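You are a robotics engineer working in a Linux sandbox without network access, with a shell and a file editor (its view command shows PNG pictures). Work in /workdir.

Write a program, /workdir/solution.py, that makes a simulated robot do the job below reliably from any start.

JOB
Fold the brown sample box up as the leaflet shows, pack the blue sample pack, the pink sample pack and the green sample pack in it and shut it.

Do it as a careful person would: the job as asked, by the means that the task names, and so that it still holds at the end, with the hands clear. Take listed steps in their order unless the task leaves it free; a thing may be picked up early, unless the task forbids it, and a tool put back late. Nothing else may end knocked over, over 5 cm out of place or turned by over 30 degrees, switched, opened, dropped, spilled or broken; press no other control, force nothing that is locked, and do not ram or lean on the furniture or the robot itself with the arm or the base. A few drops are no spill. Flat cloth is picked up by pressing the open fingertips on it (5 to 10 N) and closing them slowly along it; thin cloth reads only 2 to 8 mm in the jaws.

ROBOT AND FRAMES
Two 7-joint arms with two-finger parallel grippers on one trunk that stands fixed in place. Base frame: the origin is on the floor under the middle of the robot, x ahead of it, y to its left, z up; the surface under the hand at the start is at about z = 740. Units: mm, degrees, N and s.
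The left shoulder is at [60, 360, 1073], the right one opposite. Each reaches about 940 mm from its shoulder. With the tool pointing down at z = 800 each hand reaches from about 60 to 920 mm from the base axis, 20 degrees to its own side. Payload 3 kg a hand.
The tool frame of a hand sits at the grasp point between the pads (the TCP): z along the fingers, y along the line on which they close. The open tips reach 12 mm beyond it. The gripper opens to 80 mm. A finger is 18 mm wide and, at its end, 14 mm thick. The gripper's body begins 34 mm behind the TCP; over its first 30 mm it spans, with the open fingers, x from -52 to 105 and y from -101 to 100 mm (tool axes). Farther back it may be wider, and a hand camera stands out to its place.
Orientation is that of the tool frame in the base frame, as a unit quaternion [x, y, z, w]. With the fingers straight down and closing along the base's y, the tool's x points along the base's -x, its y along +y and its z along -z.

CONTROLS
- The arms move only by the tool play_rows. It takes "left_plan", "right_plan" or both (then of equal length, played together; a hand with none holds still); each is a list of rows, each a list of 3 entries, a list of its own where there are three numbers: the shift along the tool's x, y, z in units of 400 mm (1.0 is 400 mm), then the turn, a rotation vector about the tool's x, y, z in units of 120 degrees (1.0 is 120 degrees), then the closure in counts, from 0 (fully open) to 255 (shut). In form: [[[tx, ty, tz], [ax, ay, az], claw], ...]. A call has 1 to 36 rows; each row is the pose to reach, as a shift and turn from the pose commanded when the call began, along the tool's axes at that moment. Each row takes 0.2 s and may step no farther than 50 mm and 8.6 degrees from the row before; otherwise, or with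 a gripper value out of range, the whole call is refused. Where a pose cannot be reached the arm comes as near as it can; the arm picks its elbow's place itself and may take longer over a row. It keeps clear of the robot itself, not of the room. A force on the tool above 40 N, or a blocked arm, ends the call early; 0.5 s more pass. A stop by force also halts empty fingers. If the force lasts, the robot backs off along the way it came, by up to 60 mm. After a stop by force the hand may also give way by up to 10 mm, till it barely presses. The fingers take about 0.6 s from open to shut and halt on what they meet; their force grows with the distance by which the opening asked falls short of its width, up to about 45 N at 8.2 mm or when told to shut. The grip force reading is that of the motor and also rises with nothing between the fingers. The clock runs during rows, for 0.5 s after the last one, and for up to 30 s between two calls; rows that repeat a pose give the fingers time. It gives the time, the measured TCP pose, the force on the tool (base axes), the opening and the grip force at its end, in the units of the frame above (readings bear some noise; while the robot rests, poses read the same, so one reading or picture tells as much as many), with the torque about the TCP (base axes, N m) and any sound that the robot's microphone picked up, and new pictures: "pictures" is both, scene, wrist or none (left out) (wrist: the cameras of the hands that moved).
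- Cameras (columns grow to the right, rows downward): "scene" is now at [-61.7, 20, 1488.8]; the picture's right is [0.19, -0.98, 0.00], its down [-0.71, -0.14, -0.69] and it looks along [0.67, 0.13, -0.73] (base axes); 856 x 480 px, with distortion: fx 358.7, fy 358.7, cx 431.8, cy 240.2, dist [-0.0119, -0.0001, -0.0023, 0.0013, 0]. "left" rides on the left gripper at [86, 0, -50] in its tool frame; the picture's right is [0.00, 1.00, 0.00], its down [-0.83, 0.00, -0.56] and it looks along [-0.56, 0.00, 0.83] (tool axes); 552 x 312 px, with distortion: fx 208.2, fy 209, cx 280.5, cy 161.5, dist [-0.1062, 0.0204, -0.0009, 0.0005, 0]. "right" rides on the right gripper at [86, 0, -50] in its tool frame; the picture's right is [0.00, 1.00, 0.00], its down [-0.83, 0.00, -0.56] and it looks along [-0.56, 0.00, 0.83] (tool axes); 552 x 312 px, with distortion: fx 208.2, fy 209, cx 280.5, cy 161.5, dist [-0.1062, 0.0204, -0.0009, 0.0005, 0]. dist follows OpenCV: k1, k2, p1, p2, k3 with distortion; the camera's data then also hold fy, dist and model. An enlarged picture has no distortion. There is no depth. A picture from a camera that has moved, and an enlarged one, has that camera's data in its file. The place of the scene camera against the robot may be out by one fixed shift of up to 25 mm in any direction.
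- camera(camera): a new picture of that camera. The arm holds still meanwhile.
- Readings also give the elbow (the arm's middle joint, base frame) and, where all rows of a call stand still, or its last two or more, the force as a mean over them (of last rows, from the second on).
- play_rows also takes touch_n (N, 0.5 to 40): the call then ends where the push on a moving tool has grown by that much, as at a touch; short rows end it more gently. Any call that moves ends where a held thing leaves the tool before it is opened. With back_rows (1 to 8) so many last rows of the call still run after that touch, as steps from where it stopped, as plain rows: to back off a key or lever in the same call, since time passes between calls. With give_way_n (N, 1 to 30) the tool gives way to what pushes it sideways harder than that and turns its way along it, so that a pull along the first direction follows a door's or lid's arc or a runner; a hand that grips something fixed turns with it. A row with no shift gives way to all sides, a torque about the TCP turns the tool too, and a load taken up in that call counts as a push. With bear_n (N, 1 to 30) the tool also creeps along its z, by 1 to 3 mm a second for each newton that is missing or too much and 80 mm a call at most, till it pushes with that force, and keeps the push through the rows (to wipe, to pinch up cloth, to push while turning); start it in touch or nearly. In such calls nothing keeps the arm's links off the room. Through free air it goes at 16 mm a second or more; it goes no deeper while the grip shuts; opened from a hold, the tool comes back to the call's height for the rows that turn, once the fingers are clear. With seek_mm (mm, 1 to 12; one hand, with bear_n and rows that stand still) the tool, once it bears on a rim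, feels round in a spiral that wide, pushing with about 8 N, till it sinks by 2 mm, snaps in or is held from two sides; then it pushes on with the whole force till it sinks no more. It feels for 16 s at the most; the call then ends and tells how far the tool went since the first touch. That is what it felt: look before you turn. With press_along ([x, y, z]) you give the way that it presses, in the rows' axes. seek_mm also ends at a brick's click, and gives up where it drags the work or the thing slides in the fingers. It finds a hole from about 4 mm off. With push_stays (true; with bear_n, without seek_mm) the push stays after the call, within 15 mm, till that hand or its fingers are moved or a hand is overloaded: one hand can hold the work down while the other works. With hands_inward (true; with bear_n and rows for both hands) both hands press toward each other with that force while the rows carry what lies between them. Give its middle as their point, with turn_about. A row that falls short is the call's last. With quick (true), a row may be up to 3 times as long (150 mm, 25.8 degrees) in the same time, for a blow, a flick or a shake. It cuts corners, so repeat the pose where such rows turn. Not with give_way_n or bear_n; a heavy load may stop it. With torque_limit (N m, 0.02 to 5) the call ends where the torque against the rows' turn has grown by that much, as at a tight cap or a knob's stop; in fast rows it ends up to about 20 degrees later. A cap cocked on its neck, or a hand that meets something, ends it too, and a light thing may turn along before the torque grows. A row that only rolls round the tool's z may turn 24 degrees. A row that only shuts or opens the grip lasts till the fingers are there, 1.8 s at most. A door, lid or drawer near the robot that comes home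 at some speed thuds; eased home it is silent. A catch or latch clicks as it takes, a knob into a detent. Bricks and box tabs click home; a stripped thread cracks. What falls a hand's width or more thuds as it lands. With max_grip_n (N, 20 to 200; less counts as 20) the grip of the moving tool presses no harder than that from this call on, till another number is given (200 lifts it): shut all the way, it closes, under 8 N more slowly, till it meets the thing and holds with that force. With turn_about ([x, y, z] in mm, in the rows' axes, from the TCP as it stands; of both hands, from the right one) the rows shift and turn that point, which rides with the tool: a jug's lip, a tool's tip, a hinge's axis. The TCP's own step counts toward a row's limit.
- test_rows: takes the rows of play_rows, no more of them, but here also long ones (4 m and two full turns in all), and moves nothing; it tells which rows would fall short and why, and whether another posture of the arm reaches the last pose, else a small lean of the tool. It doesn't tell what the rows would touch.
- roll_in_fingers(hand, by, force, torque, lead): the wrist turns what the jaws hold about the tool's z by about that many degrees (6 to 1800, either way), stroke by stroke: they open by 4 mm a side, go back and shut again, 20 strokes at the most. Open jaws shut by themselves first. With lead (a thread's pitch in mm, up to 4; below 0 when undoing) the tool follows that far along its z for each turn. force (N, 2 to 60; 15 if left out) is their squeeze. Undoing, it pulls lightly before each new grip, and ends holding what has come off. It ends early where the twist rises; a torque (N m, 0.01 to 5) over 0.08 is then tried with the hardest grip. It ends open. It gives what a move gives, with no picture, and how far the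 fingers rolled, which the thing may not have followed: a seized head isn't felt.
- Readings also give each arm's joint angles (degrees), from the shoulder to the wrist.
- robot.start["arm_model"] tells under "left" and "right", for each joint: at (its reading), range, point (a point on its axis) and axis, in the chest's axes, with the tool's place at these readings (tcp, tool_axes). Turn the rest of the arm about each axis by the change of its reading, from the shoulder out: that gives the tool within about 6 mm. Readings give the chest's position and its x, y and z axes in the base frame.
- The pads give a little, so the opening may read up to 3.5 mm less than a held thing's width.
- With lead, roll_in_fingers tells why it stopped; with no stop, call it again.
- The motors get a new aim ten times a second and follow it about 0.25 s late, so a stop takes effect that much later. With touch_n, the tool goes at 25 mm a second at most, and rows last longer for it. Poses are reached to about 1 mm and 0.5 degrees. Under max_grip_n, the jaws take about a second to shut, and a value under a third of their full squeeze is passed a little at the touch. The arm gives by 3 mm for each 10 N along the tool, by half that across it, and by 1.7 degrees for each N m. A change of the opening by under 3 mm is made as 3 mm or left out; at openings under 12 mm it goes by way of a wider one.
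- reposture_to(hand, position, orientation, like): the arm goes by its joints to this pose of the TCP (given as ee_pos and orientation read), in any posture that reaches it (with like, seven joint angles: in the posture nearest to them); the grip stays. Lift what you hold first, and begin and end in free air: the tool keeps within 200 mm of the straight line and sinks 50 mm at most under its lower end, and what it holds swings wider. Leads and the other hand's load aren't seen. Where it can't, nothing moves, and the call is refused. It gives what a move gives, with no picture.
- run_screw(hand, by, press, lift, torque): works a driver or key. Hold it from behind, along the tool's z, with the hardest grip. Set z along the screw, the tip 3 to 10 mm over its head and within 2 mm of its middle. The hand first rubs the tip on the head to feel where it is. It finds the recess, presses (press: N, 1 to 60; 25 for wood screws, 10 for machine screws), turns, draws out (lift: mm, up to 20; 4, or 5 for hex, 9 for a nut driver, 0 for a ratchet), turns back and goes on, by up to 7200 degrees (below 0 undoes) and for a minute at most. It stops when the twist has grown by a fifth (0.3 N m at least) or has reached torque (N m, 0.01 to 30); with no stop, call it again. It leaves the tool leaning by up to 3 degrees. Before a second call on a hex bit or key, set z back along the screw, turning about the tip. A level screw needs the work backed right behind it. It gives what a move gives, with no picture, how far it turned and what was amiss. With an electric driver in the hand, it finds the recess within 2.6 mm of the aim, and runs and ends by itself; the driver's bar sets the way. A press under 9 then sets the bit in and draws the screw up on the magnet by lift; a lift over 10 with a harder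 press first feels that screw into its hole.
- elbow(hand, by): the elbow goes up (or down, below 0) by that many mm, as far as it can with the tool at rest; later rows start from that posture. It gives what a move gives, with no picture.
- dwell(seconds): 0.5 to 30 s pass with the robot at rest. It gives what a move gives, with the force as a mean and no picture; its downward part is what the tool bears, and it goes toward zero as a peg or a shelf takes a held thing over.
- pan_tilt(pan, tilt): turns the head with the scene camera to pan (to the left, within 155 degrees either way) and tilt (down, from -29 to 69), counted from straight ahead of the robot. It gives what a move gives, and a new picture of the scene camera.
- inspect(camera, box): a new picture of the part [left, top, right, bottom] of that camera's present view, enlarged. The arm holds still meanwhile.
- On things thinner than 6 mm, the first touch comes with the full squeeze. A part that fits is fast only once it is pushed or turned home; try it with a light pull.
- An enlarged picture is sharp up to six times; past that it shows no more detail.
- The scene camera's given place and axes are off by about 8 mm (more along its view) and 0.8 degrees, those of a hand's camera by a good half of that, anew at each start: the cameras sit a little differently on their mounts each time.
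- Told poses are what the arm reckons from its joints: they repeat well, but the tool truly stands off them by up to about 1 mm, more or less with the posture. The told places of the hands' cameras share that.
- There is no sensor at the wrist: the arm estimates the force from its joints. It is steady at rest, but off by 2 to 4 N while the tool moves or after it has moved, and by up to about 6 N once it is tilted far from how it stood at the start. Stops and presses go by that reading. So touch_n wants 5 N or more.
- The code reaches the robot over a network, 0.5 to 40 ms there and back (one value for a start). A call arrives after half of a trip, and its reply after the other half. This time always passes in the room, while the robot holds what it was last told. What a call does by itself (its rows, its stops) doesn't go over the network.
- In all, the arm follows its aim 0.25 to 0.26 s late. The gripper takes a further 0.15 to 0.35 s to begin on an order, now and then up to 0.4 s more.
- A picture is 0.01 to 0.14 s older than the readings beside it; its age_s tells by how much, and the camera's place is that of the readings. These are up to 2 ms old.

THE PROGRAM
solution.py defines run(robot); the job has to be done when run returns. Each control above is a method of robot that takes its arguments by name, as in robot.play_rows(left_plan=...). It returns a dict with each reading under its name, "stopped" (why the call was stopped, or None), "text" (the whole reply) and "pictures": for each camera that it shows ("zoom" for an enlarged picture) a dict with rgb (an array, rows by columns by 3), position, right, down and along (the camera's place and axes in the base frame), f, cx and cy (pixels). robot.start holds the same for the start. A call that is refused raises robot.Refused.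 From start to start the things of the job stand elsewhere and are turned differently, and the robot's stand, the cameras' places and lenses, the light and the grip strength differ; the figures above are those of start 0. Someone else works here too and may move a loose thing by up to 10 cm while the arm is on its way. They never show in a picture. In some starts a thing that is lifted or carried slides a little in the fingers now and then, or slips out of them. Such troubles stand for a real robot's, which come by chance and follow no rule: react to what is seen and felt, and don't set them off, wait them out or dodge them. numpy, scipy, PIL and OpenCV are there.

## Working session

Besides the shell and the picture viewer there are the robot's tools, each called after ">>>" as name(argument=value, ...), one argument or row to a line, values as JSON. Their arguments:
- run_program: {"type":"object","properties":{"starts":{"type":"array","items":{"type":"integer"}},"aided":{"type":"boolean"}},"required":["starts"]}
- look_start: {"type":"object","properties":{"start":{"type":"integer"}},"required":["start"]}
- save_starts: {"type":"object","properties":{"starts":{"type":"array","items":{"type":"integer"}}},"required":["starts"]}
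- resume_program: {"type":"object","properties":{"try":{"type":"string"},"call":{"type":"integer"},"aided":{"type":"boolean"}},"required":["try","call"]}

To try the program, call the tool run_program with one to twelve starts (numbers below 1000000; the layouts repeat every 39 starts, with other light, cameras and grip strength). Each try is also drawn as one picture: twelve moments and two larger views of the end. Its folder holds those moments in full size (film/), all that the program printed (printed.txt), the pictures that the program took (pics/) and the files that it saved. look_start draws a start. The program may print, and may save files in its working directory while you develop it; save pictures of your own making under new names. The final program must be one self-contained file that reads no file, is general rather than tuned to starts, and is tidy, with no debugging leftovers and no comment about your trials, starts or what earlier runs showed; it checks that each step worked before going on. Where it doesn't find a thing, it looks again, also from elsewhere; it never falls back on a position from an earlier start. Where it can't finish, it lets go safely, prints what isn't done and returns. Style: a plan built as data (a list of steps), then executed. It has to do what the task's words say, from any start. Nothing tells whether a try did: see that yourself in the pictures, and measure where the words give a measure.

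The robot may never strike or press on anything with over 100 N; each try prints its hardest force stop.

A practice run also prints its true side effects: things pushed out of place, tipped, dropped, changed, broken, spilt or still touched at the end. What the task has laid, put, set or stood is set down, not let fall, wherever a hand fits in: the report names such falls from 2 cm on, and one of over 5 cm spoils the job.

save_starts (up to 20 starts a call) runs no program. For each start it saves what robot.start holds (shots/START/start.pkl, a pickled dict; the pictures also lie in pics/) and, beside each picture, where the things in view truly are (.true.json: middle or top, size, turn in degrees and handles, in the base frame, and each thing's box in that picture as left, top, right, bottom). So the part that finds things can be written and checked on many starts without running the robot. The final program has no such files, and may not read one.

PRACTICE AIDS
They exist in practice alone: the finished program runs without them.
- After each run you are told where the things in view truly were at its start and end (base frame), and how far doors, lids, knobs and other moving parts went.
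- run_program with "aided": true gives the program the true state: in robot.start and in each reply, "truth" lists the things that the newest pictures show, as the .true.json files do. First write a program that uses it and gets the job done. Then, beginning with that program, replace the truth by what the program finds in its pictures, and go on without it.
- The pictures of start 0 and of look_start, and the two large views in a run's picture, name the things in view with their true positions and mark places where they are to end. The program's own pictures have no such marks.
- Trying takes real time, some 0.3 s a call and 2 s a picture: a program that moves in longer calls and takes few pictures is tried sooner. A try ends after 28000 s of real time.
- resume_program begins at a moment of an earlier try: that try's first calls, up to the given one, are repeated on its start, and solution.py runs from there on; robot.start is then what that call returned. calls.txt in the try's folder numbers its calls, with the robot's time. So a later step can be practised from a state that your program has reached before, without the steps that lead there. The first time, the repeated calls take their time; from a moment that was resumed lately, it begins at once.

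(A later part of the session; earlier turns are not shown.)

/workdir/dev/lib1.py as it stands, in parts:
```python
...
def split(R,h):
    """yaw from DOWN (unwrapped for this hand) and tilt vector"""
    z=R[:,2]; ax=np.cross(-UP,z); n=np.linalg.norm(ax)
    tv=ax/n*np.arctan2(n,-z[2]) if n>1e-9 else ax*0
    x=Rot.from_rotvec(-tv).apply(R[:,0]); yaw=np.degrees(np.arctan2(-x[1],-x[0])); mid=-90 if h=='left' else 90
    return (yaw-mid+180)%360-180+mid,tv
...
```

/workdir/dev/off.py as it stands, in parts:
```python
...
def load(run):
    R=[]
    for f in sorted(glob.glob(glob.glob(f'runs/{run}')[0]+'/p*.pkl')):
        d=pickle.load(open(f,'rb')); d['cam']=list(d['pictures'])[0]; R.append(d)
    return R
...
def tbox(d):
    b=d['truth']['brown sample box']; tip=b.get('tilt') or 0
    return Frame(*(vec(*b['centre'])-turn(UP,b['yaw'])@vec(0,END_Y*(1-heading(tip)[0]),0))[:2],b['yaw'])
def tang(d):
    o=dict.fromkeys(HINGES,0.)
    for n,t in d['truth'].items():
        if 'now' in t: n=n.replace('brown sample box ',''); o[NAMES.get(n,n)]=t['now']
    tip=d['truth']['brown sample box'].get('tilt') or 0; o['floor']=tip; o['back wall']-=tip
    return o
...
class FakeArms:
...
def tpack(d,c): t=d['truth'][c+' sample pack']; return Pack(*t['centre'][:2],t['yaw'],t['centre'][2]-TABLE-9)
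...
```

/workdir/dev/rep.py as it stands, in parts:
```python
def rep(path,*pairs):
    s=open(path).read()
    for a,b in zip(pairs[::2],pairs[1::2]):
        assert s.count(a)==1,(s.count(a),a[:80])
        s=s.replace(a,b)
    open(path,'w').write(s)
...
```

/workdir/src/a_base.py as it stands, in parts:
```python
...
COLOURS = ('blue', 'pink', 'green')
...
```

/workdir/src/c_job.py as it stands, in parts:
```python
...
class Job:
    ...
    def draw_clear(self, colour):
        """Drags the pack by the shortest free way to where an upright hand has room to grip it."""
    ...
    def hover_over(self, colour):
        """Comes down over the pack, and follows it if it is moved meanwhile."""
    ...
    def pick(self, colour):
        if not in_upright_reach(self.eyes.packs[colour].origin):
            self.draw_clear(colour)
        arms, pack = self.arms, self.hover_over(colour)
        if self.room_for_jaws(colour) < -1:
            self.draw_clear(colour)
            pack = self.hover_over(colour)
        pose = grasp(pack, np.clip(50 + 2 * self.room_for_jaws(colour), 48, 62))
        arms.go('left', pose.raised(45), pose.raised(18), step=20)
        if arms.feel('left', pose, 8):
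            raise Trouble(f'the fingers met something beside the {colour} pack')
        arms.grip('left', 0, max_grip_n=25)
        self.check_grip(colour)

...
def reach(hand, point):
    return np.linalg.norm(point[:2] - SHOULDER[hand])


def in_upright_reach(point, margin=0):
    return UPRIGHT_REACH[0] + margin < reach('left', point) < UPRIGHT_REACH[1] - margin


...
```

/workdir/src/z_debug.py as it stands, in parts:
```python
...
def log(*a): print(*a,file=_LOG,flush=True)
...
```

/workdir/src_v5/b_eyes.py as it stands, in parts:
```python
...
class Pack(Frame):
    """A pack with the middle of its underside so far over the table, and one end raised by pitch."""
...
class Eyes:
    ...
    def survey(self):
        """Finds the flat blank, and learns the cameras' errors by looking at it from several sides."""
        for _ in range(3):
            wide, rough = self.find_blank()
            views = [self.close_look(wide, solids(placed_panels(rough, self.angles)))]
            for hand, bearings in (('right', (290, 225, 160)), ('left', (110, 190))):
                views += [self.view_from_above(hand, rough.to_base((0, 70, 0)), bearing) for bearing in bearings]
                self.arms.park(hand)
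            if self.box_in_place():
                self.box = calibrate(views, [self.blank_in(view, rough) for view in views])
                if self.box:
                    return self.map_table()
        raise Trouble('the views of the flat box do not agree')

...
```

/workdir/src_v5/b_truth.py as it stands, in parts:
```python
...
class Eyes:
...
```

```bash
cd /workdir && cat src/z_debug.py; cat dev/rep.py; cat dev/off.py; ls runs | tail -30
```

```text
# ======== debug overlay
import pickle as _pk, os as _os, traceback as _tb
np.set_printoptions(precision=1,suppress=True,linewidth=200)
TRUTH={}; _LOG=open('log.txt','w'); _PICS=[]; _J=[None]
def log(*a): print(*a,file=_LOG,flush=True)
_NAMES={'right side':'near side','left side':'far side','right front ear':'near front ear','left front ear':'far front ear','right back ear':'near back ear','left back ear':'far back ear',
 'right lid wing':'near wing','left lid wing':'far wing','lid flap':'flap'}
_ORD=['floor','near side','far side','near front ear','far front ear','near back ear','far back ear','front wall','wall top','inner wall','near wing','far wing','flap','back wall','lid']
_ab=lambda n:'TIP' if n=='floor' else ''.join(w[0] for w in n.split()).upper()
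def _tang():
    o={}
    for n,t in TRUTH.items():
        if 'now' in t: n=n.replace('brown sample box ',''); o[_NAMES.get(n,n)]=t['now']
    return o
def _state():
    b=TRUTH.get('brown sample box'); a=_tang()
    if not b: return ''
    return f"box({b['centre'][0]:.0f},{b['centre'][1]:.0f},{b['yaw']%360:.0f}"+(f",t{b['tilt']}" if b.get('tilt') else '')+") "+' '.join(f"{_ab(n)}{a[n]:.0f}" for n in _ORD if abs(a.get(n,0))>2)
def _packs():
    b=TRUTH.get('brown sample box'); o=''
    if not b: return ''
    B=Frame(*b['centre'][:2],b['yaw'])
    for c in COLOURS:
        t=TRUTH.get(c+' sample pack')
        if t: p=B.to_local(t['centre']); o+=f" {c[0]}({p[0]:.0f},{p[1]:.0f},{p[2]:.0f},{wrap(t['yaw']-B.yaw,180):.0f}"+(f",t{t['tilt']}" if t.get('tilt') else '')+")"
    return o
_call=Arms.call; _N=[0]
def _dcall(s,control,**kw):
    _N[0]+=1
    if not TRUTH:
        for t in s.robot.start.get('truth') or []: TRUTH[t['name']]=t
    r=_call(s,control,**kw)
    for t in r.get('truth') or []: TRUTH[t['name']]=dict(t,n=_N[0])
    if r.get('pictures') and SAVE:
        _pk.dump(dict(control=control,kw={k:v for k,v in kw.items() if 'plan' not in k},pictures={k:{a:(cv2.imencode('.png',b)[1] if a=='rgb' else b) for a,b in c.items()} for k,c in r['pictures'].items()},truth=dict(TRUTH),n=_N[0],step=_STEP[0],aim={h:tuple(s.aim[h]) for h in HANDS},read={k:v for k,v in s.readings.items() if k.startswith(('left_','right_'))}),open(f'p{_N[0]:04d}.pkl','wb'))
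    ex=[l[:200] for l in r['text'].split('\n') if any(w in l for w in('heard','leant','out of reach'))]
    if r['stopped'] and 'as much as' not in r['stopped']: ex.append(r['stopped'][:70]+' '+''.join(l[-24:] for l in r['text'].split('\n') if 'hardest' in l))
    if ex: log('   !',_N[0],*ex)
    if VERBOSE and any(v in _STEP[0] for v in VERBOSE) and control=='play_rows':
        B=_J[0].eyes.box if _J[0] else Frame(0,0,0); f=lambda v:'['+' '.join(f'{x:.1f}' for x in v)+']'
        log('     ',_N[0],*[f"{h[0].upper()}{f(B.to_local(s.measured(h).p))} f{f(B.R.T@s.force(h))} w{s.width(h):.1f} g{s.readings[h+'_gripper_force']:.0f}" for h in HANDS if h+'_plan' in kw],_state() if r.get('truth') else '')
    return r
Arms.call=_dcall; _STEP=['start']
_carry=carry_out
_DEPTH=[0]
def carry_out(job,step):
    _J[0]=job; top=not _DEPTH[0]
    if top:
        if FROM[0] and FROM[0] not in step.what: return True
        FROM[0]=None
        if UNTIL and UNTIL in step.what: return False
    act=step.act; acted=[]
    def a(k):
        acted.append(k); _STEP[0]=step.what
        log(f"{_N[0]} t{job.arms.readings['clock']:.0f} {'' if top else 'NEED# '}{step.what}"+(f' #{k+1}' if k else ''),('<- '+_state()+' '+_cmp(job)+(_packs() if 'pack' in step.what else '')) if k or not top else '')
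        try: act(k)
        except Trouble as e: log('   TROUBLE',str(e)[:200]); raise
    _DEPTH[0]+=1
    try: ok=_carry(job,step._replace(act=a))
    except Trouble as e: log('   FAILED with',e); raise
    finally: _DEPTH[0]-=1
    if acted: log('   ','ok' if ok else 'FAILED',_state(),_packs() if any(w in step.what for w in('pack','lid')) else '',_cmp(job))
    return ok
def _cmp(job):
    E=job.eyes; b=TRUTH.get('brown sample box'); T=_tang()
    if not b: return f"seen({E.box.x:.0f},{E.box.y:.0f},{E.box.yaw%360:.0f}) "+' '.join(f"{_ab(n)}{E.angles[n]:.0f}" for n in _ORD if E.angles[n]>2)+''.join(f" {c[0]}({E.box.to_local(p.origin)[0]:.0f},{E.box.to_local(p.origin)[1]:.0f},{wrap(p.yaw-E.box.yaw,180):.0f})" for c,p in E.packs.items() if any(w in _STEP[0] for w in('pack','room')))
    tip=b.get('tilt') or 0; T['floor']=tip; T['back wall']=T.get('back wall',0)-tip; b=dict(b,centre=vec(*b['centre'])-turn(UP,b['yaw'])@vec(0,END_Y*(1-heading(tip)[0]),0))
    return f"err({E.box.x-b['centre'][0]:.1f},{E.box.y-b['centre'][1]:.1f},{wrap(E.box.yaw-b['yaw']):.1f}) "+' '.join(f"{_ab(n)}{E.angles[n]-T.get(n,0):+.0f}" for n in _ORD if n in T and abs(E.angles[n]-T[n])>4 and (n not in('wall top','inner wall') or 'roll' in _STEP[0]))
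_cs=Job.choose_station
def _dcs(s):
    _cs(s)
    if RESUME: s.station=Frame(*RESUME['station'],180); s.berth=Frame(max(s.station.x,s.eyes.edge+115),s.station.y,180)
    log(f'edge {s.eyes.edge:.0f} left {s.eyes.left:.0f} station {s.station.x:.0f} {s.station.y:.0f}',_state(),_packs(),_cmp(s))
Job.choose_station=_dcs
_sv=Eyes.survey
def _dsv(s):
    if not RESUME: return _sv(s)
    for k,(e,t) in RESUME['cams'].items():
        if k!='zoom': s.cameras[k].error,s.cameras[k].tint=vec(*e),vec(*t)
    s.edge,s.left,s.box,s.obstacles=RESUME['edge'],RESUME['left'],Frame(*RESUME['box']),np.zeros((0,2)); s.angles.update(RESUME['angles']); s.arms.clicks=2*(s.angles['front wall']>80)
    s.packs={c:Pack(*p) for c,p in RESUME['packs'].items()}; s.sightings=dict.fromkeys(COLOURS)
    s.look(LOOK)
LOOK=()
Eyes.survey=_dsv
_run=run
def run(robot):
    try: _run(robot)
    except Exception: log(_tb.format_exc()); raise
    log('end',_N[0])
DROPS=[]
_carryp=Job.carry
def _dcarry(s,goal,sag):
    B=s.eyes.box
    if DROPS and abs(B.to_local(goal.p)[1])<30 and 'pack the '+DROPS[0][0] in _STEP[0]:
        _,x,y,dyaw=DROPS.pop(0); log('   DROP',x,y,dyaw)
        _carryp(s,Pose(B.to_base((x,y,goal.p[2]-TABLE)),turn(UP,dyaw)@goal.R,0),sag); s.arms.grip('left',50); s.arms.wait(1); s.arms.go('left',s.arms.aim['left'].raised(30)); s.arms.grip('left',0); raise Trouble('dropped')
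    _carryp(s,goal,sag)
Job.carry=_dcarry
_pb=Eyes.pack_below
def _dpb(s,hand,c):
    p=_pb(s,hand,c); q=s.box.to_local(p.origin)
    if p.underside>3: log(f'   below {c} ({q[0]:.0f},{q[1]:.0f},{p.underside+9:.0f},{wrap(p.yaw-s.box.yaw,180):.0f}) true',_packs())
    return p
Eyes.pack_below=_dpb
SPLIT=[]
_mv=Arms.move
def _dmv(s,paths,step=45.0,**o):
    if SPLIT and SPLIT[0]<=_N[0]<=SPLIT[1] and len(list(paths.values())[0])>1:
        for ps in zip(*paths.values()): _mv(s,{h:[p] for h,p in zip(paths,ps)},step,**o)
    else: _mv(s,paths,step,**o)
Arms.move=_dmv
ABORT=[]
_mv2=Arms.move
def _dmv2(s,paths,step=45.0,**o):
    _mv2(s,paths,step,**o)
    if ABORT and 'shut' in _STEP[0] and _tang().get('lid',0)>ABORT[0]: ABORT.pop(0); raise Trouble('aborted')
Arms.move=_dmv2
CUT=[]
_mv3=Arms.move
def _dmv3(s,paths,step=45.0,**o):
    if CUT and 'roll' in _STEP[0] and list(paths)==['left'] and len(paths['left'])>15:
        _mv3(s,{'left':paths['left'][:CUT.pop(0)]},step,**o); raise Trouble('cut')
    _mv3(s,paths,step,**o)
Arms.move=_dmv3
def rep(path,*pairs):
    s=open(path).read()
    for a,b in zip(pairs[::2],pairs[1::2]):
        assert s.count(a)==1,(s.count(a),a[:80])
        s=s.replace(a,b)
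    open(path,'w').write(s)
def between(path,a,b,new):
    s=open(path).read(); assert s.count(a)==1,(s.count(a),a); i=s.index(a); j=s.index(b,i) if b else len(s)
    open(path,'w').write(s[:i]+new+s[j:])
A,B,C,Z='src/a_base.py','src/b_eyes.py','src/c_job.py','src/z_debug.py'
import pickle,glob,time,sys,os
os.chdir('/workdir')
exec(open('src/a_base.py').read()); exec(open('src/b_eyes.py').read())
HINGES=list(PANELS)
np.set_printoptions(precision=1,suppress=True,linewidth=200)
NAMES={'right side':'near side','left side':'far side','right front ear':'near front ear','left front ear':'far front ear','right back ear':'near back ear','left back ear':'far back ear',
 'right lid wing':'near wing','left lid wing':'far wing','lid flap':'flap'}
ab=lambda n:''.join(w[0] for w in n.split()).upper()
def load(run):
    R=[]
    for f in sorted(glob.glob(glob.glob(f'runs/{run}')[0]+'/p*.pkl')):
        d=pickle.load(open(f,'rb')); d['cam']=list(d['pictures'])[0]; R.append(d)
    return R
def pic(d):
    c=dict(d['pictures'][d['cam']]); c['rgb']=cv2.imdecode(c['rgb'],1); return c
def tbox(d):
    b=d['truth']['brown sample box']; tip=b.get('tilt') or 0
    return Frame(*(vec(*b['centre'])-turn(UP,b['yaw'])@vec(0,END_Y*(1-heading(tip)[0]),0))[:2],b['yaw'])
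def tang(d):
    o=dict.fromkeys(HINGES,0.)
    for n,t in d['truth'].items():
        if 'now' in t: n=n.replace('brown sample box ',''); o[NAMES.get(n,n)]=t['now']
    tip=d['truth']['brown sample box'].get('tilt') or 0; o['floor']=tip; o['back wall']-=tip
    return o
def parked(d): return all(np.linalg.norm(d['aim'][h][0]-rest_pose(h,0).p)<2 for h in HANDS)
def err(a,b): return vec(a.x-b.x,a.y-b.y,wrap(a.yaw-b.yaw))
FLAT=dict.fromkeys(HINGES,0.)
def calib(R,verbose=False):
    cams={'scene':Camera((15,.8)),'left':Camera((4,.45)),'right':Camera((4,.45))}; cams['zoom']=cams['scene']
    S=[d for d in R if d['step']=='start']
    wide=View(pic([d for d in S if d['cam']=='scene'][-1]),cams['scene'])
    wide.camera.tint=np.median(wide.tint,axis=(0,1))-ROOM_TINT
    b,sc=search_table(wide,FLAT,Frame(600,-100,180),np.arange(0,360,3.))
    views=[];blanks=[]
    for d in [[d for d in S if d['cam']=='zoom'][-1]]+[d for d in S if d['cam'] in HANDS]:
        v=View(pic(d),cams[d['cam']]); v.learn_tint(solids(placed_panels(b,FLAT))); bb,s=search_table(v,FLAT,b,b.yaw+np.arange(-4,5,1.))
        v.camera.tint=np.median(v.tint[v.covered(solids(placed_panels(bb,FLAT)))>0],0)-TINTS['card']
        views.append(v); blanks.append(bb)
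        if verbose: print(d['cam'],round(s,2),err(bb,tbox(S[-1])),v.camera.tint*100)
    b=calibrate(views,blanks)
    if verbose: print('calib',err(b,tbox(S[-1])),*[cams[k].error for k in ('scene','left','right')])
    return cams,b,views
def overlay(d,v,box,angles,im=None,col=(0,255,0)):
    if im is None:
        c=pic(d); im=c['rgb']
        if 'dist' in c: im=cv2.undistort(im,v.K,c['dist'])
        im=np.ascontiguousarray(im[...,::-1])
    pl=placed_panels(box,angles); m=v.covered(solids(pl)); e=cv2.morphologyEx(m,cv2.MORPH_GRADIENT,np.ones((2,2),'u1'))>0; im[e]=col
    p,f=visible_cut_edges(pl,v.eye)
    for u in v.project(p[f>0.1][::2]): cv2.circle(im,(int(round(u[0])),int(round(u[1]))),0,(0,0,255),-1)
    return im

GRIP_HEIGHT=7.5
LATCHED={'front wall':90,'wall top':87,'inner wall':93,'near side':89,'far side':89,'near front ear':90,'far front ear':90}
def shapes_for(step):
    for k,v in {'near side':[{'near side':78}],'far side':[{'far side':78}],'front ears':[{'near front ear':80,'far front ear':80}],'fold the back ears':[{'near back ear':80,'far back ear':80}],
      'lift the front':[{'front wall':21}],'inner wall':[LATCHED,{'front wall':51,'wall top':42,'inner wall':63}],'press the back':[{'near back ear':88,'far back ear':88}],'near wing':[{'near wing':88}],'far wing':[{'far wing':88}],
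      'flap':[{'flap':54}],'back wall':[{'back wall':38}],'shut':[{'back wall':88,'lid':93,'flap':85}]}.items():
        if k in step: return v
    return []
class FakeArms:
    def __init__(s): s.q={}
    def call(s,control,camera=None,**kw):
        k='zoom' if control=='inspect' else camera; return {'pictures':{k:pic(s.q[k])}}
    def park(s,*a): pass
    def travel(s,*a): raise Trouble('would look round')
    def measured(s,h): r=s.q[h]['read']; return Pose(vec(*r[h+'_ee_pos']),Rotation.from_quat(r[h+'_orientation']).as_matrix(),0)
def tpack(d,c): t=d['truth'][c+' sample pack']; return Pack(*t['centre'][:2],t['yaw'],t['centre'][2]-TABLE-9)
def perr(a,b): return f"({a.x-b.x:.0f},{a.y-b.y:.0f},{wrap(a.yaw-b.yaw,180):.0f},z{a.underside-b.underside:.0f})"
082_start115
083_start540
084_start540
085_start540
086_start540
087_start540
088_start540
089_start540
090_start540
091_start40
091_start41
091_start42
091_start43
091_start44
091_start45
091_start46
091_start47
091_start49
091_start51
091_start54
091_start59
092_start40
093_start40
094_start40
095_start40
096_start41
097_start41
098_start41
099_start49
100_start49
```

```bash
cd /workdir && python3 - <<'E'
exec(open('dev/rep.py').read())
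rep(C,"""        if not in_upright_reach(self.eyes.packs[colour].origin):
            self.draw_clear(colour)
        arms, pack = self.arms, self.hover_over(colour)
""","""        for _ in range(3):
            if not in_upright_reach(self.eyes.packs[colour].origin):
                self.draw_clear(colour)
        arms, pack = self.arms, self.hover_over(colour)
""")
E
./S 091_start51; head -c 1500 runs/091_start51/log.txt
cat > /tmp/t.py <<'E'
exec(open('/workdir/dev/off.py').read())
exec(open('src/c_job.py').read())
R=load('091_start51'); d=[d for d in R if d['step']=='start'][-1]
for d in (d,R[-1]):
    J=Job.__new__(Job); E=Eyes(FakeArms()); J.eyes=E; J.arms=E.arms
    h=open('runs/091_start51/log.txt').readline().split()
    E.edge,E.left=float(h[1]),float(h[3]); E.box=tbox(d); E.angles=tang(d); E.packs={c:tpack(d,c) for c in COLOURS}
    print({c:(round(p.x),round(p.y),round(p.yaw),round(reach('left',p.origin))) for c,p in E.packs.items()},E.box.x,E.box.y,E.box.yaw)
    def drag(c,s):
        p=E.packs[c]; print('drag',c,s); E.packs[c]=Pack(p.x+s[0],p.y+s[1],p.yaw)
    J.drag_pack=drag; E.look=lambda:None
    for c in COLOURS:
        for _ in range(3):
            if not in_upright_reach(E.packs[c].origin):
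                t=time.time()
                try: J.draw_clear(c)
                except Trouble as e: print(e)
                print(time.time()-t)
E
python3 /tmp/t.py
```

```text
== 091_start51 edge 486 left 352 station 570 -40 box(650,-188,200)   b(-30,-307,9,8) p(-273,-116,9,45) g(-185,-186,9,83) err(2.1,0.0,0.1)
   42 t63 clear the packs off the work place #2 <- box(650,-188,200)  err(1.8,0.0,0.1)  b(-77,-427,9,69) p(-273,-116,9,45) g(-185,-186,9,83)
   60 t88 fold the near side up TROUBLE stopped in row 2 (left hand): the force on the tool passed its limit at 40 N (the readings are from af
   77 t114 fold the near side up #2 <- box(653,-186,201)  err(1.6,-0.2,-0.6)
   336 t670 pack the pink pack TROUBLE the pink pack is hemmed in
   340 t673 pack the pink pack #2 <- box(601,-40,180) NBE88 FBE88 FW89 WT83 IW96 NW92 FW91 F54 BW32 err(2.1,-0.8,-0.4)  b(-39,2,12,-90) p(-266,-54,9,65) g(-170,-171,9,-90)
   340 t673 pack the pink pack #2 <- box(601,-40 TROUBLE the pink pack is hemmed in
   344 t676 pack the pink pack #3 <- box(601,-40,180) NBE88 FBE88 FW89 WT83 IW96 NW92 FW91 F54 BW32 err(2.1,-0.8,-0.4)  b(-39,2,12,-90) p(-266,-54,9,65) g(-170,-171,9,-90)
   344 t676 pack the pink pack #3 <- box(601,-40 TROUBLE the pink pack is hemmed in
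   348 t678 pack the pink pack #4 <- box(601,-40,180) NBE88 FBE88 FW89 WT83 IW96 NW92 FW91 F54 BW32 err(2.1,-0.8,-0.4)  b(-39,2,12,-90) p(-266,-54,9,65) g(-170,-171,9,-90)
   348 t678 pack the pink pack #4 <- box(601,-40 TROUBLE the pink pack is hemmed in
   352 t681 pack the pink pack #5 <- box(601,-40,180) NBE88 FBE88 FW89 WT83 IW96 NW92 FW91 F54 BW32 err(2.1,-0.8,-0.4)  b(-39,2,12,-90) p(-266,-54,9,65) g(-170,-171,9,-90)
   352 t681 pack the pink pack #5 <- box(601,-40 TROUBLE the pink pack is hemmed in
   356 t683 pack the pink pack #6 <- box(601,-40,180) NBE88 FBE88 FW89 WT83 IW96 NW92 FW91 F54 BW32 err(2.1,-0.8,-0.4)  b(-39,2,12,-90) p(-266,-54,9,65) g(-170,-171,9,-90)
   356 t683 pack the pink pack #6 <- box(601,-40 TROUBLE the pink pack is hemmed in
   360 t686 pack the pink pack #7 <- box(601,-40,180) NBE88 FBE88 FW89 WT83 IW96 NW92 FW91 F54 BW32 err(2.1,-0.8,-0.4)  b(-39,2,12,-90) p(-266,-54,9,65) g(-170,-171,9,-90)
   360 t686 pack the pink pack #7 <- box(601,-40 TROUBLE the pink pack is hemmed in
   364 t688 pack the pink pack #8 <- box(601,-40,180) NBE88 FBE88 FW89 WT83 IW96 NW92 FW91 F54 BW32 err(2.1,-0.8,-0.4)  b(-39,2,12,-90) p(-266,-54,9,65) g(-170,-171,9,-90)
   364 t688 pack the pink pack #8 <- box(601,-40 TROUBLE the pink pack is hemmed in
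   364 t688 pack the pink pack #8 <- box(601,-40 FAILED box(601,-40,180) NS89 FS89 NFE90 FFE90 NBE88 FBE88 FW89 WT83 IW96 NW92 FW91 F54 BW32  b(-39,2,12,-90) p(-266,-54,9,65) g(-170,-171,9,-90) err(2.1,-0.8,-0.4)
   last: 364 t688 pack the pink pack #8 <- box(60  box(601,-40,180) FW89 WT83 IW96 NW92 FW91 F54 BW32  b(-39,2,12,-90) p(-266,-54,9,65) g(-170,-171,9,-90) err(2.4,-0.8,-0.4) end 368
      5 R[708.4 -336.1 240.0] f[-0.4 0.3 0.3] w80.0 g0 box(650,-188,200) 
      8 R[593.5 -311.5 240.0] f[-1.9 0.8 -1.5] w80.0 g0 box(650,-188,200) 
      11 R[567.7 -196.2 240.2] f[-1.0 0.3 0.6] w80.0 g0 box(650,-188,200) 
      14 R[469.8 -499.9 189.7] f[-1.1 -0.8 0.0] w80.0 g0 box(650,-188,200) 
      15 L[622.9 -121.0 240.3] f[1.4 0.4 -1.7] w80.0 g0 box(650,-188,200) 
      18 L[529.3 -212.2 239.8] f[1.4 0.3 -1.7] w80.0 g0 box(650,-188,200) 
      21 L[469.3 500.1 190.5] f[0.6 -0.8 -0.3] w80.0 g0 box(650,-188,200) 
edge 486 left 352 station 570 -40 box(650,-188,200)   b(-30,-307,9,8) p(-273,-116,9,45) g(-185,-186,9,83) err(2.1,0.0,0.1) 
25 t40 clear the packs off the work place 
      26 L[-31.4 -308.0 88.6] f[0.5 0.2 -0.9] w60.1 g0 box(650,-188,200) 
      28 L[-26.3 -305.7 63.9] f[-1.8 0.1 -0.2] w60.1 g0 box(650,-188,200) 
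      30 L[-25.8 -306.4 36.7] f[-0.9 1.4 -0.2] w63.0 g0 box(650,-188,200) 
      31 L[-26.3 -306.7 18.7] f[-1.3 -0.2 0.0] w63.0 g0 box(650,-188,200) 
      32 L[-26.2 -306.2 18.9] f[-0.8 -0.2 -1.3] w39.9 g27 box(650,-188,200) 
      33 L[-74.3 -426.1 45.0] f[-0.5 1.7 -1.6] w39.9 g28 box(650,-188,200) 
      35 L[-74.5 -425.9 45.0] f[-0.6 1.2 -1.3] w39.9 g27 box(650,-188,200) 
      36 L[-74.9 -425.7 19.1] f[-1.2 -0.1 2.0] w39.9 g26 box(650,-188,200) 
      37 L[-74.9 -425.6 19.1] f[-1.4 0.9 -1.5] w44.7 g0 box(650,-188,200) 
      38 L[-75.0 -426.7 42.1] f[-0.5 -0.1 -1.4] w44.7 g0 box(650,-188,200) 
      39 L[-74.6 -426.4 87.5] f[-0.4 1.1 -1.1] w44.7 Traceback (most recent call last):
  File "/tmp/t.py", line 7, in <module>
    E.edge,E.left=float(h[1]),float(h[3]); E.box=tbox(d); E.angles=tang(d); E.packs={c:tpack(d,c) for c in COLOURS}
                  ~~~~~^^^^^^
ValueError: could not convert string to float: 'R[708.4'
```

```bash
cd /workdir && sed -i "s|h=open('runs/091_start51/log.txt').readline().split()|h=[l for l in open('runs/091_start51/log.txt') if l.startswith('edge')][0].split()|" /tmp/t.py && python3 /tmp/t.py
```

```text
{'blue': (573, 111, 28, 570), 'pink': (867, 14, -115, 878), 'green': (760, 50, -77, 766)} 650.0 -188.0 -160.0
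drag pink [-77.  211.4   0. ]
0.10214447975158691
{'blue': (640, -42, 90, 706), 'pink': (867, 14, -115, 878), 'green': (771, 131, -90, 747)} 601.0 -40.0 -180.0
drag pink [  0. 285.   0.]
0.1475372314453125
drag pink [-65.   0.   0.]
0.13616037368774414
```

```bash
cd /workdir && cp -r src src_v6 && ./mk b_eyes "VERBOSE=('',)"
```

```text
(no output)
```

>>> run_program(
  starts=[40,41,44,45,46,47,51,48,50,52,53,55],
  aided=true,
)

```text
start 40: the program ran to its end; ended at 786 s after 408 calls; force stops 0; side effects: none; picture: runs/101_start40/film.png
truly, at the start (base frame, mm): brown sample box middle [727.0, -223.0, 741.0], turned 174.0 degrees; blue sample pack middle [622.0, 193.0, 749.0], turned -117.0 degrees; brown sample box inside top [727.0, -224.0, 743.0], turned 174.0 degrees; pink sample pack middle [755.0, 189.0, 749.0], turned 67.0 degrees; green sample pack middle [857.0, 241.0, 749.0], turned 100.0 degrees; brown sample box right side middle [612.0, -210.0, 741.0], turned to 0.0 degrees (shut 90.0, open 0.0); brown sample box right back ear middle [601.0, -315.0, 741.0], turned to 0.0 degrees (shut 90.0, open 0.0); brown sample box right front ear middle [623.0, -103.0, 741.0], turned to -0.0 degrees (shut 90.0, open 0.0); brown sample box back wall middle [715.0, -328.0, 741.0], turned to -0.0 degrees (shut 90.0, open 0.0); brown sample box right lid wing middle [599.0, -419.0, 741.0], turned to 0.0 degrees (shut 90.0, open 0.0); brown sample box front wall middle [738.0, -117.0, 741.0], turned to -0.0 degrees (shut 90.0, open 0.0); brown sample box wall top middle [741.0, -90.0, 741.0], turned to -0.0 degrees (shut 90.0, open 0.0); brown sample box lid middle [704.0, -428.0, 741.0], turned to 0.0 degrees (shut 90.0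, open 0.0); brown sample box inner wall middle [744.0, -63.0, 741.0], turned to 0.0 degrees (shut 90.0, open 0.0); brown sample box left side middle [842.0, -235.0, 741.0], turned to 0.0 degrees (shut 90.0, open 0.0); brown sample box left back ear middle [830.0, -340.0, 741.0], turned to 0.0 degrees (shut 90.0, open 0.0)
truly, at the end (base frame, mm): brown sample box middle [647.0, -37.0, 741.0], turned 180.0 degrees; blue sample pack middle [698.0, -40.0, 752.0], turned -91.0 degrees; pink sample pack middle [657.0, -43.0, 752.0], turned 89.0 degrees; green sample pack middle [605.0, -42.0, 752.0], turned 89.0 degrees; brown sample box right back ear middle [582.0, -115.0, 766.0], turned to 89.7 degrees (shut 90.0, open 0.0)
truly, parts that move: brown sample box right side turns from 90 (shut) to 0 (open) degrees: 0 at the start, 0 to 137.1 on the way, 89.6 at the end; brown sample box right back ear turns from 90 (shut) to 0 (open) degrees: 0 at the start, -5.3 to 170.9 on the way, 89.7 at the end; brown sample box right front ear turns from 90 (shut) to 0 (open) degrees: -0 at the start, -5.4 to 138.3 on the way, 89.6 at the end; brown sample box back wall turns from 90 (shut) to 0 (open) degrees: -0 at the start, -1.9 to 90.5 on the way, 87.6 at the end; brown sample box right lid wing turns from 90 (shut) to 0 (open) degrees: 0 at the start, -1.9 to 159.1 on the way, 91.7 at the end; brown sample box front wall turns from 90 (shut) to 0 (open) degrees: -0 at the start, -1.7 to 90.8 on the way, 89.4 at the end; brown sample box wall top turns from 90 (shut) to 0 (open) degrees: -0 at the start, -0.4 to 87.7 on the way, 82.5 at the end; brown sample box lid turns from 90 (shut) to 0 (open) degrees: 0 at the start, -1 to 94.9 on the way, 94.9 at the end
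pack the green pack: the green pack is not in the fingers

start 41: the program ran to its end; ended at 714 s after 361 calls; force stops 0; side effects: none; picture: runs/101_start41/film.png
truly, at the start (base frame, mm): brown sample box middle [622.0, -61.0, 741.0], turned 176.0 degrees; blue sample pack middle [504.0, 286.0, 749.0], turned -129.0 degrees; brown sample box inside top [622.0, -63.0, 743.0], turned 176.0 degrees; pink sample pack middle [654.0, 263.0, 749.0], turned -16.0 degrees; green sample pack middle [780.0, 136.0, 749.0], turned -33.0 degrees; brown sample box right back ear middle [499.0, -157.0, 741.0], turned to 0.0 degrees (shut 90.0, open 0.0); brown sample box back wall middle [614.0, -167.0, 741.0], turned to -0.0 degrees (shut 90.0, open 0.0); brown sample box right side middle [507.0, -52.0, 741.0], turned to 0.0 degrees (shut 90.0, open 0.0); brown sample box right lid wing middle [501.0, -262.0, 741.0], turned to 0.0 degrees (shut 90.0, open 0.0); brown sample box lid middle [606.0, -267.0, 741.0], turned to 0.0 degrees (shut 90.0, open 0.0); brown sample box right front ear middle [515.0, 55.0, 741.0], turned to -0.0 degrees (shut 90.0, open 0.0); brown sample box left back ear middle [729.0, -175.0, 741.0], turned to 0.0 degrees (shut 90.0, open 0.0); brown sample box inner wall middle [634.0, 98.0, 741.0], turned to 0.0 degrees (shut 90.0, open 0.0); brown sample box front wall middle [630.0, 44.0, 741.0], turned to -0.0 degrees (shut 90.0, open 0.0); brown sample box lid flap middle [599.0, -363.0, 741.0], turned to 0.0 degrees (shut 90.0, open 0.0); brown sample box left lid wing middle [711.0, -278.0, 741.0], turned to 0.0 degrees (shut 90.0, open 0.0)
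truly, at the end (base frame, mm): brown sample box middle [560.0, -38.0, 741.0], turned 179.0 degrees; blue sample pack middle [612.0, -42.0, 752.0], turned -91.0 degrees; pink sample pack middle [571.0, -44.0, 752.0], turned -91.0 degrees; green sample pack middle [520.0, -39.0, 752.0], turned -92.0 degrees; brown sample box back wall middle [559.0, -120.0, 766.0], turned to 87.5 degrees (shut 90.0, open 0.0); brown sample box left back ear middle [624.0, -117.0, 766.0], turned to 89.4 degrees (shut 90.0, open 0.0)
truly, parts that move: brown sample box right back ear turns from 90 (shut) to 0 (open) degrees: 0 at the start, -5.8 to 164.5 on the way, 89.4 at the end; brown sample box back wall turns from 90 (shut) to 0 (open) degrees: -0 at the start, -0.6 to 90.5 on the way, 87.5 at the end; brown sample box right side turns from 90 (shut) to 0 (open) degrees: 0 at the start, 0 to 137.3 on the way, 89.5 at the end; brown sample box right lid wing turns from 90 (shut) to 0 (open) degrees: 0 at the start, -2.4 to 157.6 on the way, 91 at the end; brown sample box lid turns from 90 (shut) to 0 (open) degrees: 0 at the start, -1.1 to 94.4 on the way, 94.4 at the end; brown sample box right front ear turns from 90 (shut) to 0 (open) degrees: -0 at the start, -5.8 to 137.5 on the way, 89.6 at the end; brown sample box left back ear turns from 90 (shut) to 0 (open) degrees: 0 at the start, -7.7 to 165.8 on the way, 89.4 at the end; brown sample box inner wall turns from 90 (shut) to 0 (open) degrees: 0 at the start, -0.2 to 111.8 on the way, 96.2 at the end

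start 44: the program ran to its end; ended at 751 s after 392 calls; force stops 0; side effects: none; picture: runs/101_start44/film.png
truly, at the start (base frame, mm): brown sample box middle [666.0, -47.0, 741.0], turned -163.0 degrees; blue sample pack middle [526.0, 204.0, 749.0], turned -141.0 degrees; brown sample box inside top [666.0, -49.0, 743.0], turned -163.0 degrees; pink sample pack middle [645.0, 331.0, 749.0], turned 164.0 degrees; green sample pack middle [768.0, 338.0, 749.0], turned 123.0 degrees; brown sample box right side middle [556.0, -82.0, 741.0], turned to 0.0 degrees (shut 90.0, open 0.0); brown sample box right back ear middle [587.0, -182.0, 741.0], turned to 0.0 degrees (shut 90.0, open 0.0); brown sample box right front ear middle [524.0, 20.0, 741.0], turned to -0.0 degrees (shut 90.0, open 0.0); brown sample box right lid wing middle [628.0, -279.0, 741.0], turned to 0.0 degrees (shut 90.0, open 0.0); brown sample box back wall middle [698.0, -148.0, 741.0], turned to -0.0 degrees (shut 90.0, open 0.0); brown sample box inner wall middle [618.0, 105.0, 741.0], turned to 0.0 degrees (shut 90.0, open 0.0); brown sample box front wall middle [634.0, 54.0, 741.0], turned to -0.0 degrees (shut 90.0, open 0.0); brown sample box wall top middle [626.0, 80.0, 741.0], turned to -0.0 degrees (shut 90.0, open 0.0); brown sample box lid middle [728.0, -244.0, 741.0], turned to 0.0 degrees (shut 90.0, open 0.0); brown sample box left side middle [776.0, -13.0, 741.0], turned to 0.0 degrees (shut 90.0, open 0.0); brown sample box left back ear middle [808.0, -113.0, 741.0], turned to 0.0 degrees (shut 90.0, open 0.0)
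truly, at the end (base frame, mm): brown sample box middle [575.0, -48.0, 741.0], turned 178.0 degrees; blue sample pack middle [624.0, -54.0, 752.0], turned -93.0 degrees; pink sample pack middle [583.0, -53.0, 752.0], turned 87.0 degrees; green sample pack middle [533.0, -48.0, 752.0], turned 87.0 degrees; brown sample box back wall middle [572.0, -130.0, 766.0], turned to 87.5 degrees (shut 90.0, open 0.0); brown sample box left back ear middle [637.0, -129.0, 766.0], turned to 89.6 degrees (shut 90.0, open 0.0)
truly, parts that move: brown sample box right side turns from 90 (shut) to 0 (open) degrees: 0 at the start, 0 to 136.9 on the way, 89.6 at the end; brown sample box right back ear turns from 90 (shut) to 0 (open) degrees: 0 at the start, -5 to 166.7 on the way, 89.7 at the end; brown sample box right front ear turns from 90 (shut) to 0 (open) degrees: -0 at the start, -5 to 136.7 on the way, 89.6 at the end; brown sample box right lid wing turns from 90 (shut) to 0 (open) degrees: 0 at the start, -0.1 to 156.5 on the way, 89.7 at the end; brown sample box back wall turns from 90 (shut) to 0 (open) degrees: -0 at the start, -0.2 to 90.5 on the way, 87.5 at the end; brown sample box inner wall turns from 90 (shut) to 0 (open) degrees: 0 at the start, 0 to 109.3 on the way, 97.1 at the end; brown sample box front wall turns from 90 (shut) to 0 (open) degrees: -0 at the start, -1 to 90.8 on the way, 89.5 at the end; brown sample box wall top turns from 90 (shut) to 0 (open) degrees: -0 at the start, -0.4 to 87.8 on the way, 81.9 at the end
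fold the near side up: the fingertip has slipped off the edge

start 45: the program ran to its end; ended at 782 s after 413 calls; force stops 0; side effects: none; picture: runs/101_start45/film.png
truly, at the start (base frame, mm): brown sample box middle [572.0, -347.0, 741.0], turned -144.0 degrees; blue sample pack middle [552.0, -69.0, 749.0], turned 87.0 degrees; brown sample box inside top [573.0, -348.0, 743.0], turned -144.0 degrees; pink sample pack middle [788.0, 49.0, 749.0], turned 177.0 degrees; green sample pack middle [659.0, -92.0, 749.0], turned 168.0 degrees; brown sample box right side middle [479.0, -415.0, 741.0], turned to 0.0 degrees (shut 90.0, open 0.0); brown sample box right back ear middle [540.0, -500.0, 741.0], turned to 0.0 degrees (shut 90.0, open 0.0); brown sample box back wall middle [634.0, -432.0, 741.0], turned to -0.0 degrees (shut 90.0, open 0.0); brown sample box right front ear middle [416.0, -328.0, 741.0], turned to -0.0 degrees (shut 90.0, open 0.0); brown sample box right lid wing middle [610.0, -578.0, 741.0], turned to 0.0 degrees (shut 90.0, open 0.0); brown sample box front wall middle [510.0, -261.0, 741.0], turned to -0.0 degrees (shut 90.0, open 0.0); brown sample box lid middle [693.0, -514.0, 741.0], turned to 0.0 degrees (shut 90.0, open 0.0); brown sample box wall top middle [494.0, -239.0, 741.0], turned to -0.0 degrees (shut 90.0, open 0.0); brown sample box left side middle [666.0, -279.0, 741.0], turned to 0.0 degrees (shut 90.0, open 0.0); brown sample box left back ear middle [727.0, -364.0, 741.0], turned to 0.0 degrees (shut 90.0, open 0.0); brown sample box inner wall middle [478.0, -217.0, 741.0], turned to 0.0 degrees (shut 90.0, open 0.0)
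truly, at the end (base frame, mm): brown sample box middle [529.0, -44.0, 741.0], turned 180.0 degrees; blue sample pack middle [580.0, -49.0, 752.0], turned 89.0 degrees; brown sample box inside top [529.0, -46.0, 743.0], turned 180.0 degrees; pink sample pack middle [539.0, -50.0, 752.0], turned -91.0 degrees; green sample pack middle [487.0, -47.0, 752.0], turned 90.0 degrees; brown sample box right back ear middle [464.0, -123.0, 766.0], turned to 89.4 degrees (shut 90.0, open 0.0); brown sample box back wall middle [529.0, -127.0, 766.0], turned to 87.8 degrees (shut 90.0, open 0.0); brown sample box left back ear middle [594.0, -123.0, 766.0], turned to 89.4 degrees (shut 90.0, open 0.0)
truly, parts that move: brown sample box right side turns from 90 (shut) to 0 (open) degrees: 0 at the start, 0 to 138.1 on the way, 89.4 at the end; brown sample box right back ear turns from 90 (shut) to 0 (open) degrees: 0 at the start, -7.4 to 166.3 on the way, 89.4 at the end; brown sample box back wall turns from 90 (shut) to 0 (open) degrees: -0 at the start, -1.2 to 90.5 on the way, 87.8 at the end; brown sample box right front ear turns from 90 (shut) to 0 (open) degrees: -0 at the start, -7.5 to 137.6 on the way, 89.6 at the end; brown sample box right lid wing turns from 90 (shut) to 0 (open) degrees: 0 at the start, 0 to 157.3 on the way, 90.9 at the end; brown sample box front wall turns from 90 (shut) to 0 (open) degrees: -0 at the start, -2 to 90.6 on the way, 89.4 at the end; brown sample box lid turns from 90 (shut) to 0 (open) degrees: 0 at the start, -1.1 to 93.5 on the way, 93.5 at the end; brown sample box wall top turns from 90 (shut) to 0 (open) degrees: -0 at the start, -0.4 to 87.9 on the way, 82.4 at the end

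start 46: the program ran to its end; ended at 734 s after 370 calls; force stops 0; side effects: none; picture: runs/101_start46/film.png
truly, at the start (base frame, mm): brown sample box middle [592.0, -219.0, 741.0], turned -173.0 degrees; blue sample pack middle [627.0, 65.0, 749.0], turned -139.0 degrees; brown sample box inside top [592.0, -221.0, 743.0], turned -173.0 degrees; pink sample pack middle [573.0, 228.0, 749.0], turned -76.0 degrees; green sample pack middle [776.0, 153.0, 749.0], turned 135.0 degrees; brown sample box right back ear middle [491.0, -338.0, 741.0], turned to 0.0 degrees (shut 90.0, open 0.0); brown sample box back wall middle [605.0, -324.0, 741.0], turned to -0.0 degrees (shut 90.0, open 0.0); brown sample box right side middle [477.0, -234.0, 741.0], turned to 0.0 degrees (shut 90.0, open 0.0); brown sample box right lid wing middle [514.0, -440.0, 741.0], turned to 0.0 degrees (shut 90.0, open 0.0); brown sample box lid middle [618.0, -424.0, 741.0], turned to 0.0 degrees (shut 90.0, open 0.0); brown sample box left back ear middle [720.0, -309.0, 741.0], turned to 0.0 degrees (shut 90.0, open 0.0); brown sample box right front ear middle [463.0, -128.0, 741.0], turned to -0.0 degrees (shut 90.0, open 0.0); brown sample box front wall middle [578.0, -114.0, 741.0], turned to -0.0 degrees (shut 90.0, open 0.0); brown sample box left side middle [706.0, -204.0, 741.0], turned to 0.0 degrees (shut 90.0, open 0.0); brown sample box left lid wing middle [723.0, -413.0, 741.0], turned to 0.0 degrees (shut 90.0, open 0.0); brown sample box lid flap middle [631.0, -519.0, 741.0], turned to 0.0 degrees (shut 90.0, open 0.0)
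truly, at the end (base frame, mm): brown sample box middle [584.0, -62.0, 782.0], turned 177.0 degrees; blue sample pack middle [678.0, 216.0, 749.0], turned -90.0 degrees; brown sample box inside top [584.0, -64.0, 782.0], turned 177.0 degrees; pink sample pack middle [573.0, 228.0, 749.0], turned -76.0 degrees; green sample pack middle [776.0, 153.0, 749.0], turned 135.0 degrees; brown sample box lid flap middle [569.0, -353.0, 742.0], turned to 1.3 degrees (shut 90.0, open 0.0); brown sample box right lid wing middle [469.0, -255.0, 742.0], turned to 0.0 degrees (shut 90.0, open 0.0); brown sample box lid middle [574.0, -257.0, 742.0], turned to -0.3 degrees (shut 90.0, open 0.0); brown sample box left lid wing middle [679.0, -265.0, 742.0], turned to 0.3 degrees (shut 90.0, open 0.0); brown sample box right back ear middle [515.0, -140.0, 764.0], turned to 86.5 degrees (shut 90.0, open 0.0); brown sample box back wall middle [580.0, -157.0, 742.0], turned to 30.0 degrees (shut 90.0, open 0.0); brown sample box left back ear middle [645.0, -146.0, 764.0], turned to 87.0 degrees (shut 90.0, open 0.0)
truly, parts that move: brown sample box right back ear turns from 90 (shut) to 0 (open) degrees: 0 at the start, -9.3 to 164 on the way, 86.5 at the end; brown sample box back wall turns from 90 (shut) to 0 (open) degrees: -0 at the start, -0.8 to 36 on the way, 30 at the end; brown sample box right side turns from 90 (shut) to 0 (open) degrees: 0 at the start, 0 to 139 on the way, 89 at the end; brown sample box right lid wing turns from 90 (shut) to 0 (open) degrees: 0 at the start, -0.1 to 0.2 on the way, 0 at the end; brown sample box lid turns from 90 (shut) to 0 (open) degrees: 0 at the start, -0.9 to 11.2 on the way, -0.3 at the end; brown sample box left back ear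 turns from 90 (shut) to 0 (open) degrees: 0 at the start, -7.9 to 166.2 on the way, 87 at the end; brown sample box right front ear turns from 90 (shut) to 0 (open) degrees: -0 at the start, -9.3 to 136.7 on the way, 89.6 at the end; brown sample box front wall turns from 90 (shut) to 0 (open) degrees: -0 at the start, -0.6 to 90.8 on the way, 89.4 at the end
fold the near wing up: the fingertip has slipped off the edge
fold the near wing up: the fingertip has slipped off the edge
fold the near wing up: the fingertip has slipped off the edge
fold the near wing up: the fingertip has slipped off the edge
fold the near wing up: the fingertip has slipped off the edge
fold the near wing up: the fingertip has slipped off the edge
fold the near wing up: the fingertip has slipped off the edge
fold the near wing up: the fingertip has slipped off the edge
Not done: fold the near wing up; fold the far wing up; fold the flap up; set the tray down; set the tray well on the table; pack the blue pack; pack the pink pack; make room for the green pack; pack the green pack; leave room for the wings; shut the lid

start 47: the program ran to its end; ended at 812 s after 427 calls; force stops 0; side effects: none; picture: runs/101_start47/film.png
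truly, at the start (base frame, mm): brown sample box middle [636.0, -311.0, 741.0], turned -173.0 degrees; blue sample pack middle [631.0, -17.0, 749.0], turned -118.0 degrees; brown sample box inside top [636.0, -313.0, 743.0], turned -173.0 degrees; pink sample pack middle [511.0, 15.0, 749.0], turned -89.0 degrees; green sample pack middle [779.0, 63.0, 749.0], turned 17.0 degrees; brown sample box right side middle [521.0, -325.0, 741.0], turned to 0.0 degrees (shut 90.0, open 0.0); brown sample box right back ear middle [534.0, -429.0, 741.0], turned to 0.0 degrees (shut 90.0, open 0.0); brown sample box back wall middle [649.0, -416.0, 741.0], turned to -0.0 degrees (shut 90.0, open 0.0); brown sample box right front ear middle [508.0, -218.0, 741.0], turned to -0.0 degrees (shut 90.0, open 0.0); brown sample box right lid wing middle [557.0, -532.0, 741.0], turned to 0.0 degrees (shut 90.0, open 0.0); brown sample box front wall middle [623.0, -206.0, 741.0], turned to -0.0 degrees (shut 90.0, open 0.0); brown sample box lid middle [661.0, -516.0, 741.0], turned to 0.0 degrees (shut 90.0, open 0.0); brown sample box wall top middle [620.0, -179.0, 741.0], turned to -0.0 degrees (shut 90.0, open 0.0); brown sample box inner wall middle [616.0, -152.0, 741.0], turned to 0.0 degrees (shut 90.0, open 0.0); brown sample box left side middle [751.0, -297.0, 741.0], turned to 0.0 degrees (shut 90.0, open 0.0); brown sample box left back ear middle [763.0, -401.0, 741.0], turned to 0.0 degrees (shut 90.0, open 0.0)
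truly, at the end (base frame, mm): brown sample box middle [570.0, -42.0, 741.0], turned 179.0 degrees; blue sample pack middle [620.0, -47.0, 752.0], turned -91.0 degrees; pink sample pack middle [579.0, -46.0, 752.0], turned -91.0 degrees; green sample pack middle [528.0, -44.0, 752.0], turned 89.0 degrees; brown sample box right back ear middle [505.0, -119.0, 766.0], turned to 89.7 degrees (shut 90.0, open 0.0); brown sample box back wall middle [569.0, -124.0, 766.0], turned to 87.5 degrees (shut 90.0, open 0.0); brown sample box left back ear middle [634.0, -121.0, 766.0], turned to 89.6 degrees (shut 90.0, open 0.0)
truly, parts that move: brown sample box right side turns from 90 (shut) to 0 (open) degrees: 0 at the start, 0 to 137.1 on the way, 89.5 at the end; brown sample box right back ear turns from 90 (shut) to 0 (open) degrees: 0 at the start, -5.2 to 167.8 on the way, 89.7 at the end; brown sample box back wall turns from 90 (shut) to 0 (open) degrees: -0 at the start, -0.4 to 90.5 on the way, 87.5 at the end; brown sample box right front ear turns from 90 (shut) to 0 (open) degrees: -0 at the start, -5.3 to 136.9 on the way, 89.6 at the end; brown sample box right lid wing turns from 90 (shut) to 0 (open) degrees: 0 at the start, 0 to 154.9 on the way, 89.2 at the end; brown sample box front wall turns from 90 (shut) to 0 (open) degrees: -0 at the start, -1.1 to 90.8 on the way, 89.5 at the end; brown sample box lid turns from 90 (shut) to 0 (open) degrees: 0 at the start, -1.1 to 94.5 on the way, 94.5 at the end; brown sample box wall top turns from 90 (shut) to 0 (open) degrees: -0 at the start, -0.3 to 87.7 on the way, 83.7 at the end

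start 51: the program ran to its end; ended at 819 s after 429 calls; force stops 0; side effects: none; picture: runs/101_start51/film.png
truly, at the start (base frame, mm): brown sample box middle [650.0, -188.0, 741.0], turned -160.0 degrees; blue sample pack middle [573.0, 111.0, 749.0], turned 28.0 degrees; brown sample box inside top [651.0, -190.0, 743.0], turned -160.0 degrees; pink sample pack middle [867.0, 14.0, 749.0], turned -115.0 degrees; green sample pack middle [760.0, 50.0, 749.0], turned -77.0 degrees; brown sample box right side middle [541.0, -228.0, 741.0], turned to 0.0 degrees (shut 90.0, open 0.0); brown sample box right back ear middle [578.0, -327.0, 741.0], turned to 0.0 degrees (shut 90.0, open 0.0); brown sample box right front ear middle [504.0, -127.0, 741.0], turned to -0.0 degrees (shut 90.0, open 0.0); brown sample box back wall middle [687.0, -287.0, 741.0], turned to -0.0 degrees (shut 90.0, open 0.0); brown sample box right lid wing middle [624.0, -421.0, 741.0], turned to 0.0 degrees (shut 90.0, open 0.0); brown sample box front wall middle [613.0, -89.0, 741.0], turned to -0.0 degrees (shut 90.0, open 0.0); brown sample box inner wall middle [594.0, -38.0, 741.0], turned to 0.0 degrees (shut 90.0, open 0.0); brown sample box wall top middle [604.0, -63.0, 741.0], turned to -0.0 degrees (shut 90.0, open 0.0); brown sample box left front ear middle [721.0, -47.0, 741.0], turned to -0.0 degrees (shut 90.0, open 0.0); brown sample box lid middle [722.0, -381.0, 741.0], turned to 0.0 degrees (shut 90.0, open 0.0); brown sample box left side middle [758.0, -148.0, 741.0], turned to 0.0 degrees (shut 90.0, open 0.0)
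truly, at the end (base frame, mm): brown sample box middle [606.0, -38.0, 741.0], turned 179.0 degrees; blue sample pack middle [655.0, -39.0, 752.0], turned 90.0 degrees; pink sample pack middle [614.0, -40.0, 752.0], turned -90.0 degrees; green sample pack middle [567.0, -37.0, 752.0], turned -91.0 degrees; brown sample box right back ear middle [540.0, -115.0, 766.0], turned to 89.4 degrees (shut 90.0, open 0.0); brown sample box back wall middle [605.0, -120.0, 766.0], turned to 87.6 degrees (shut 90.0, open 0.0)
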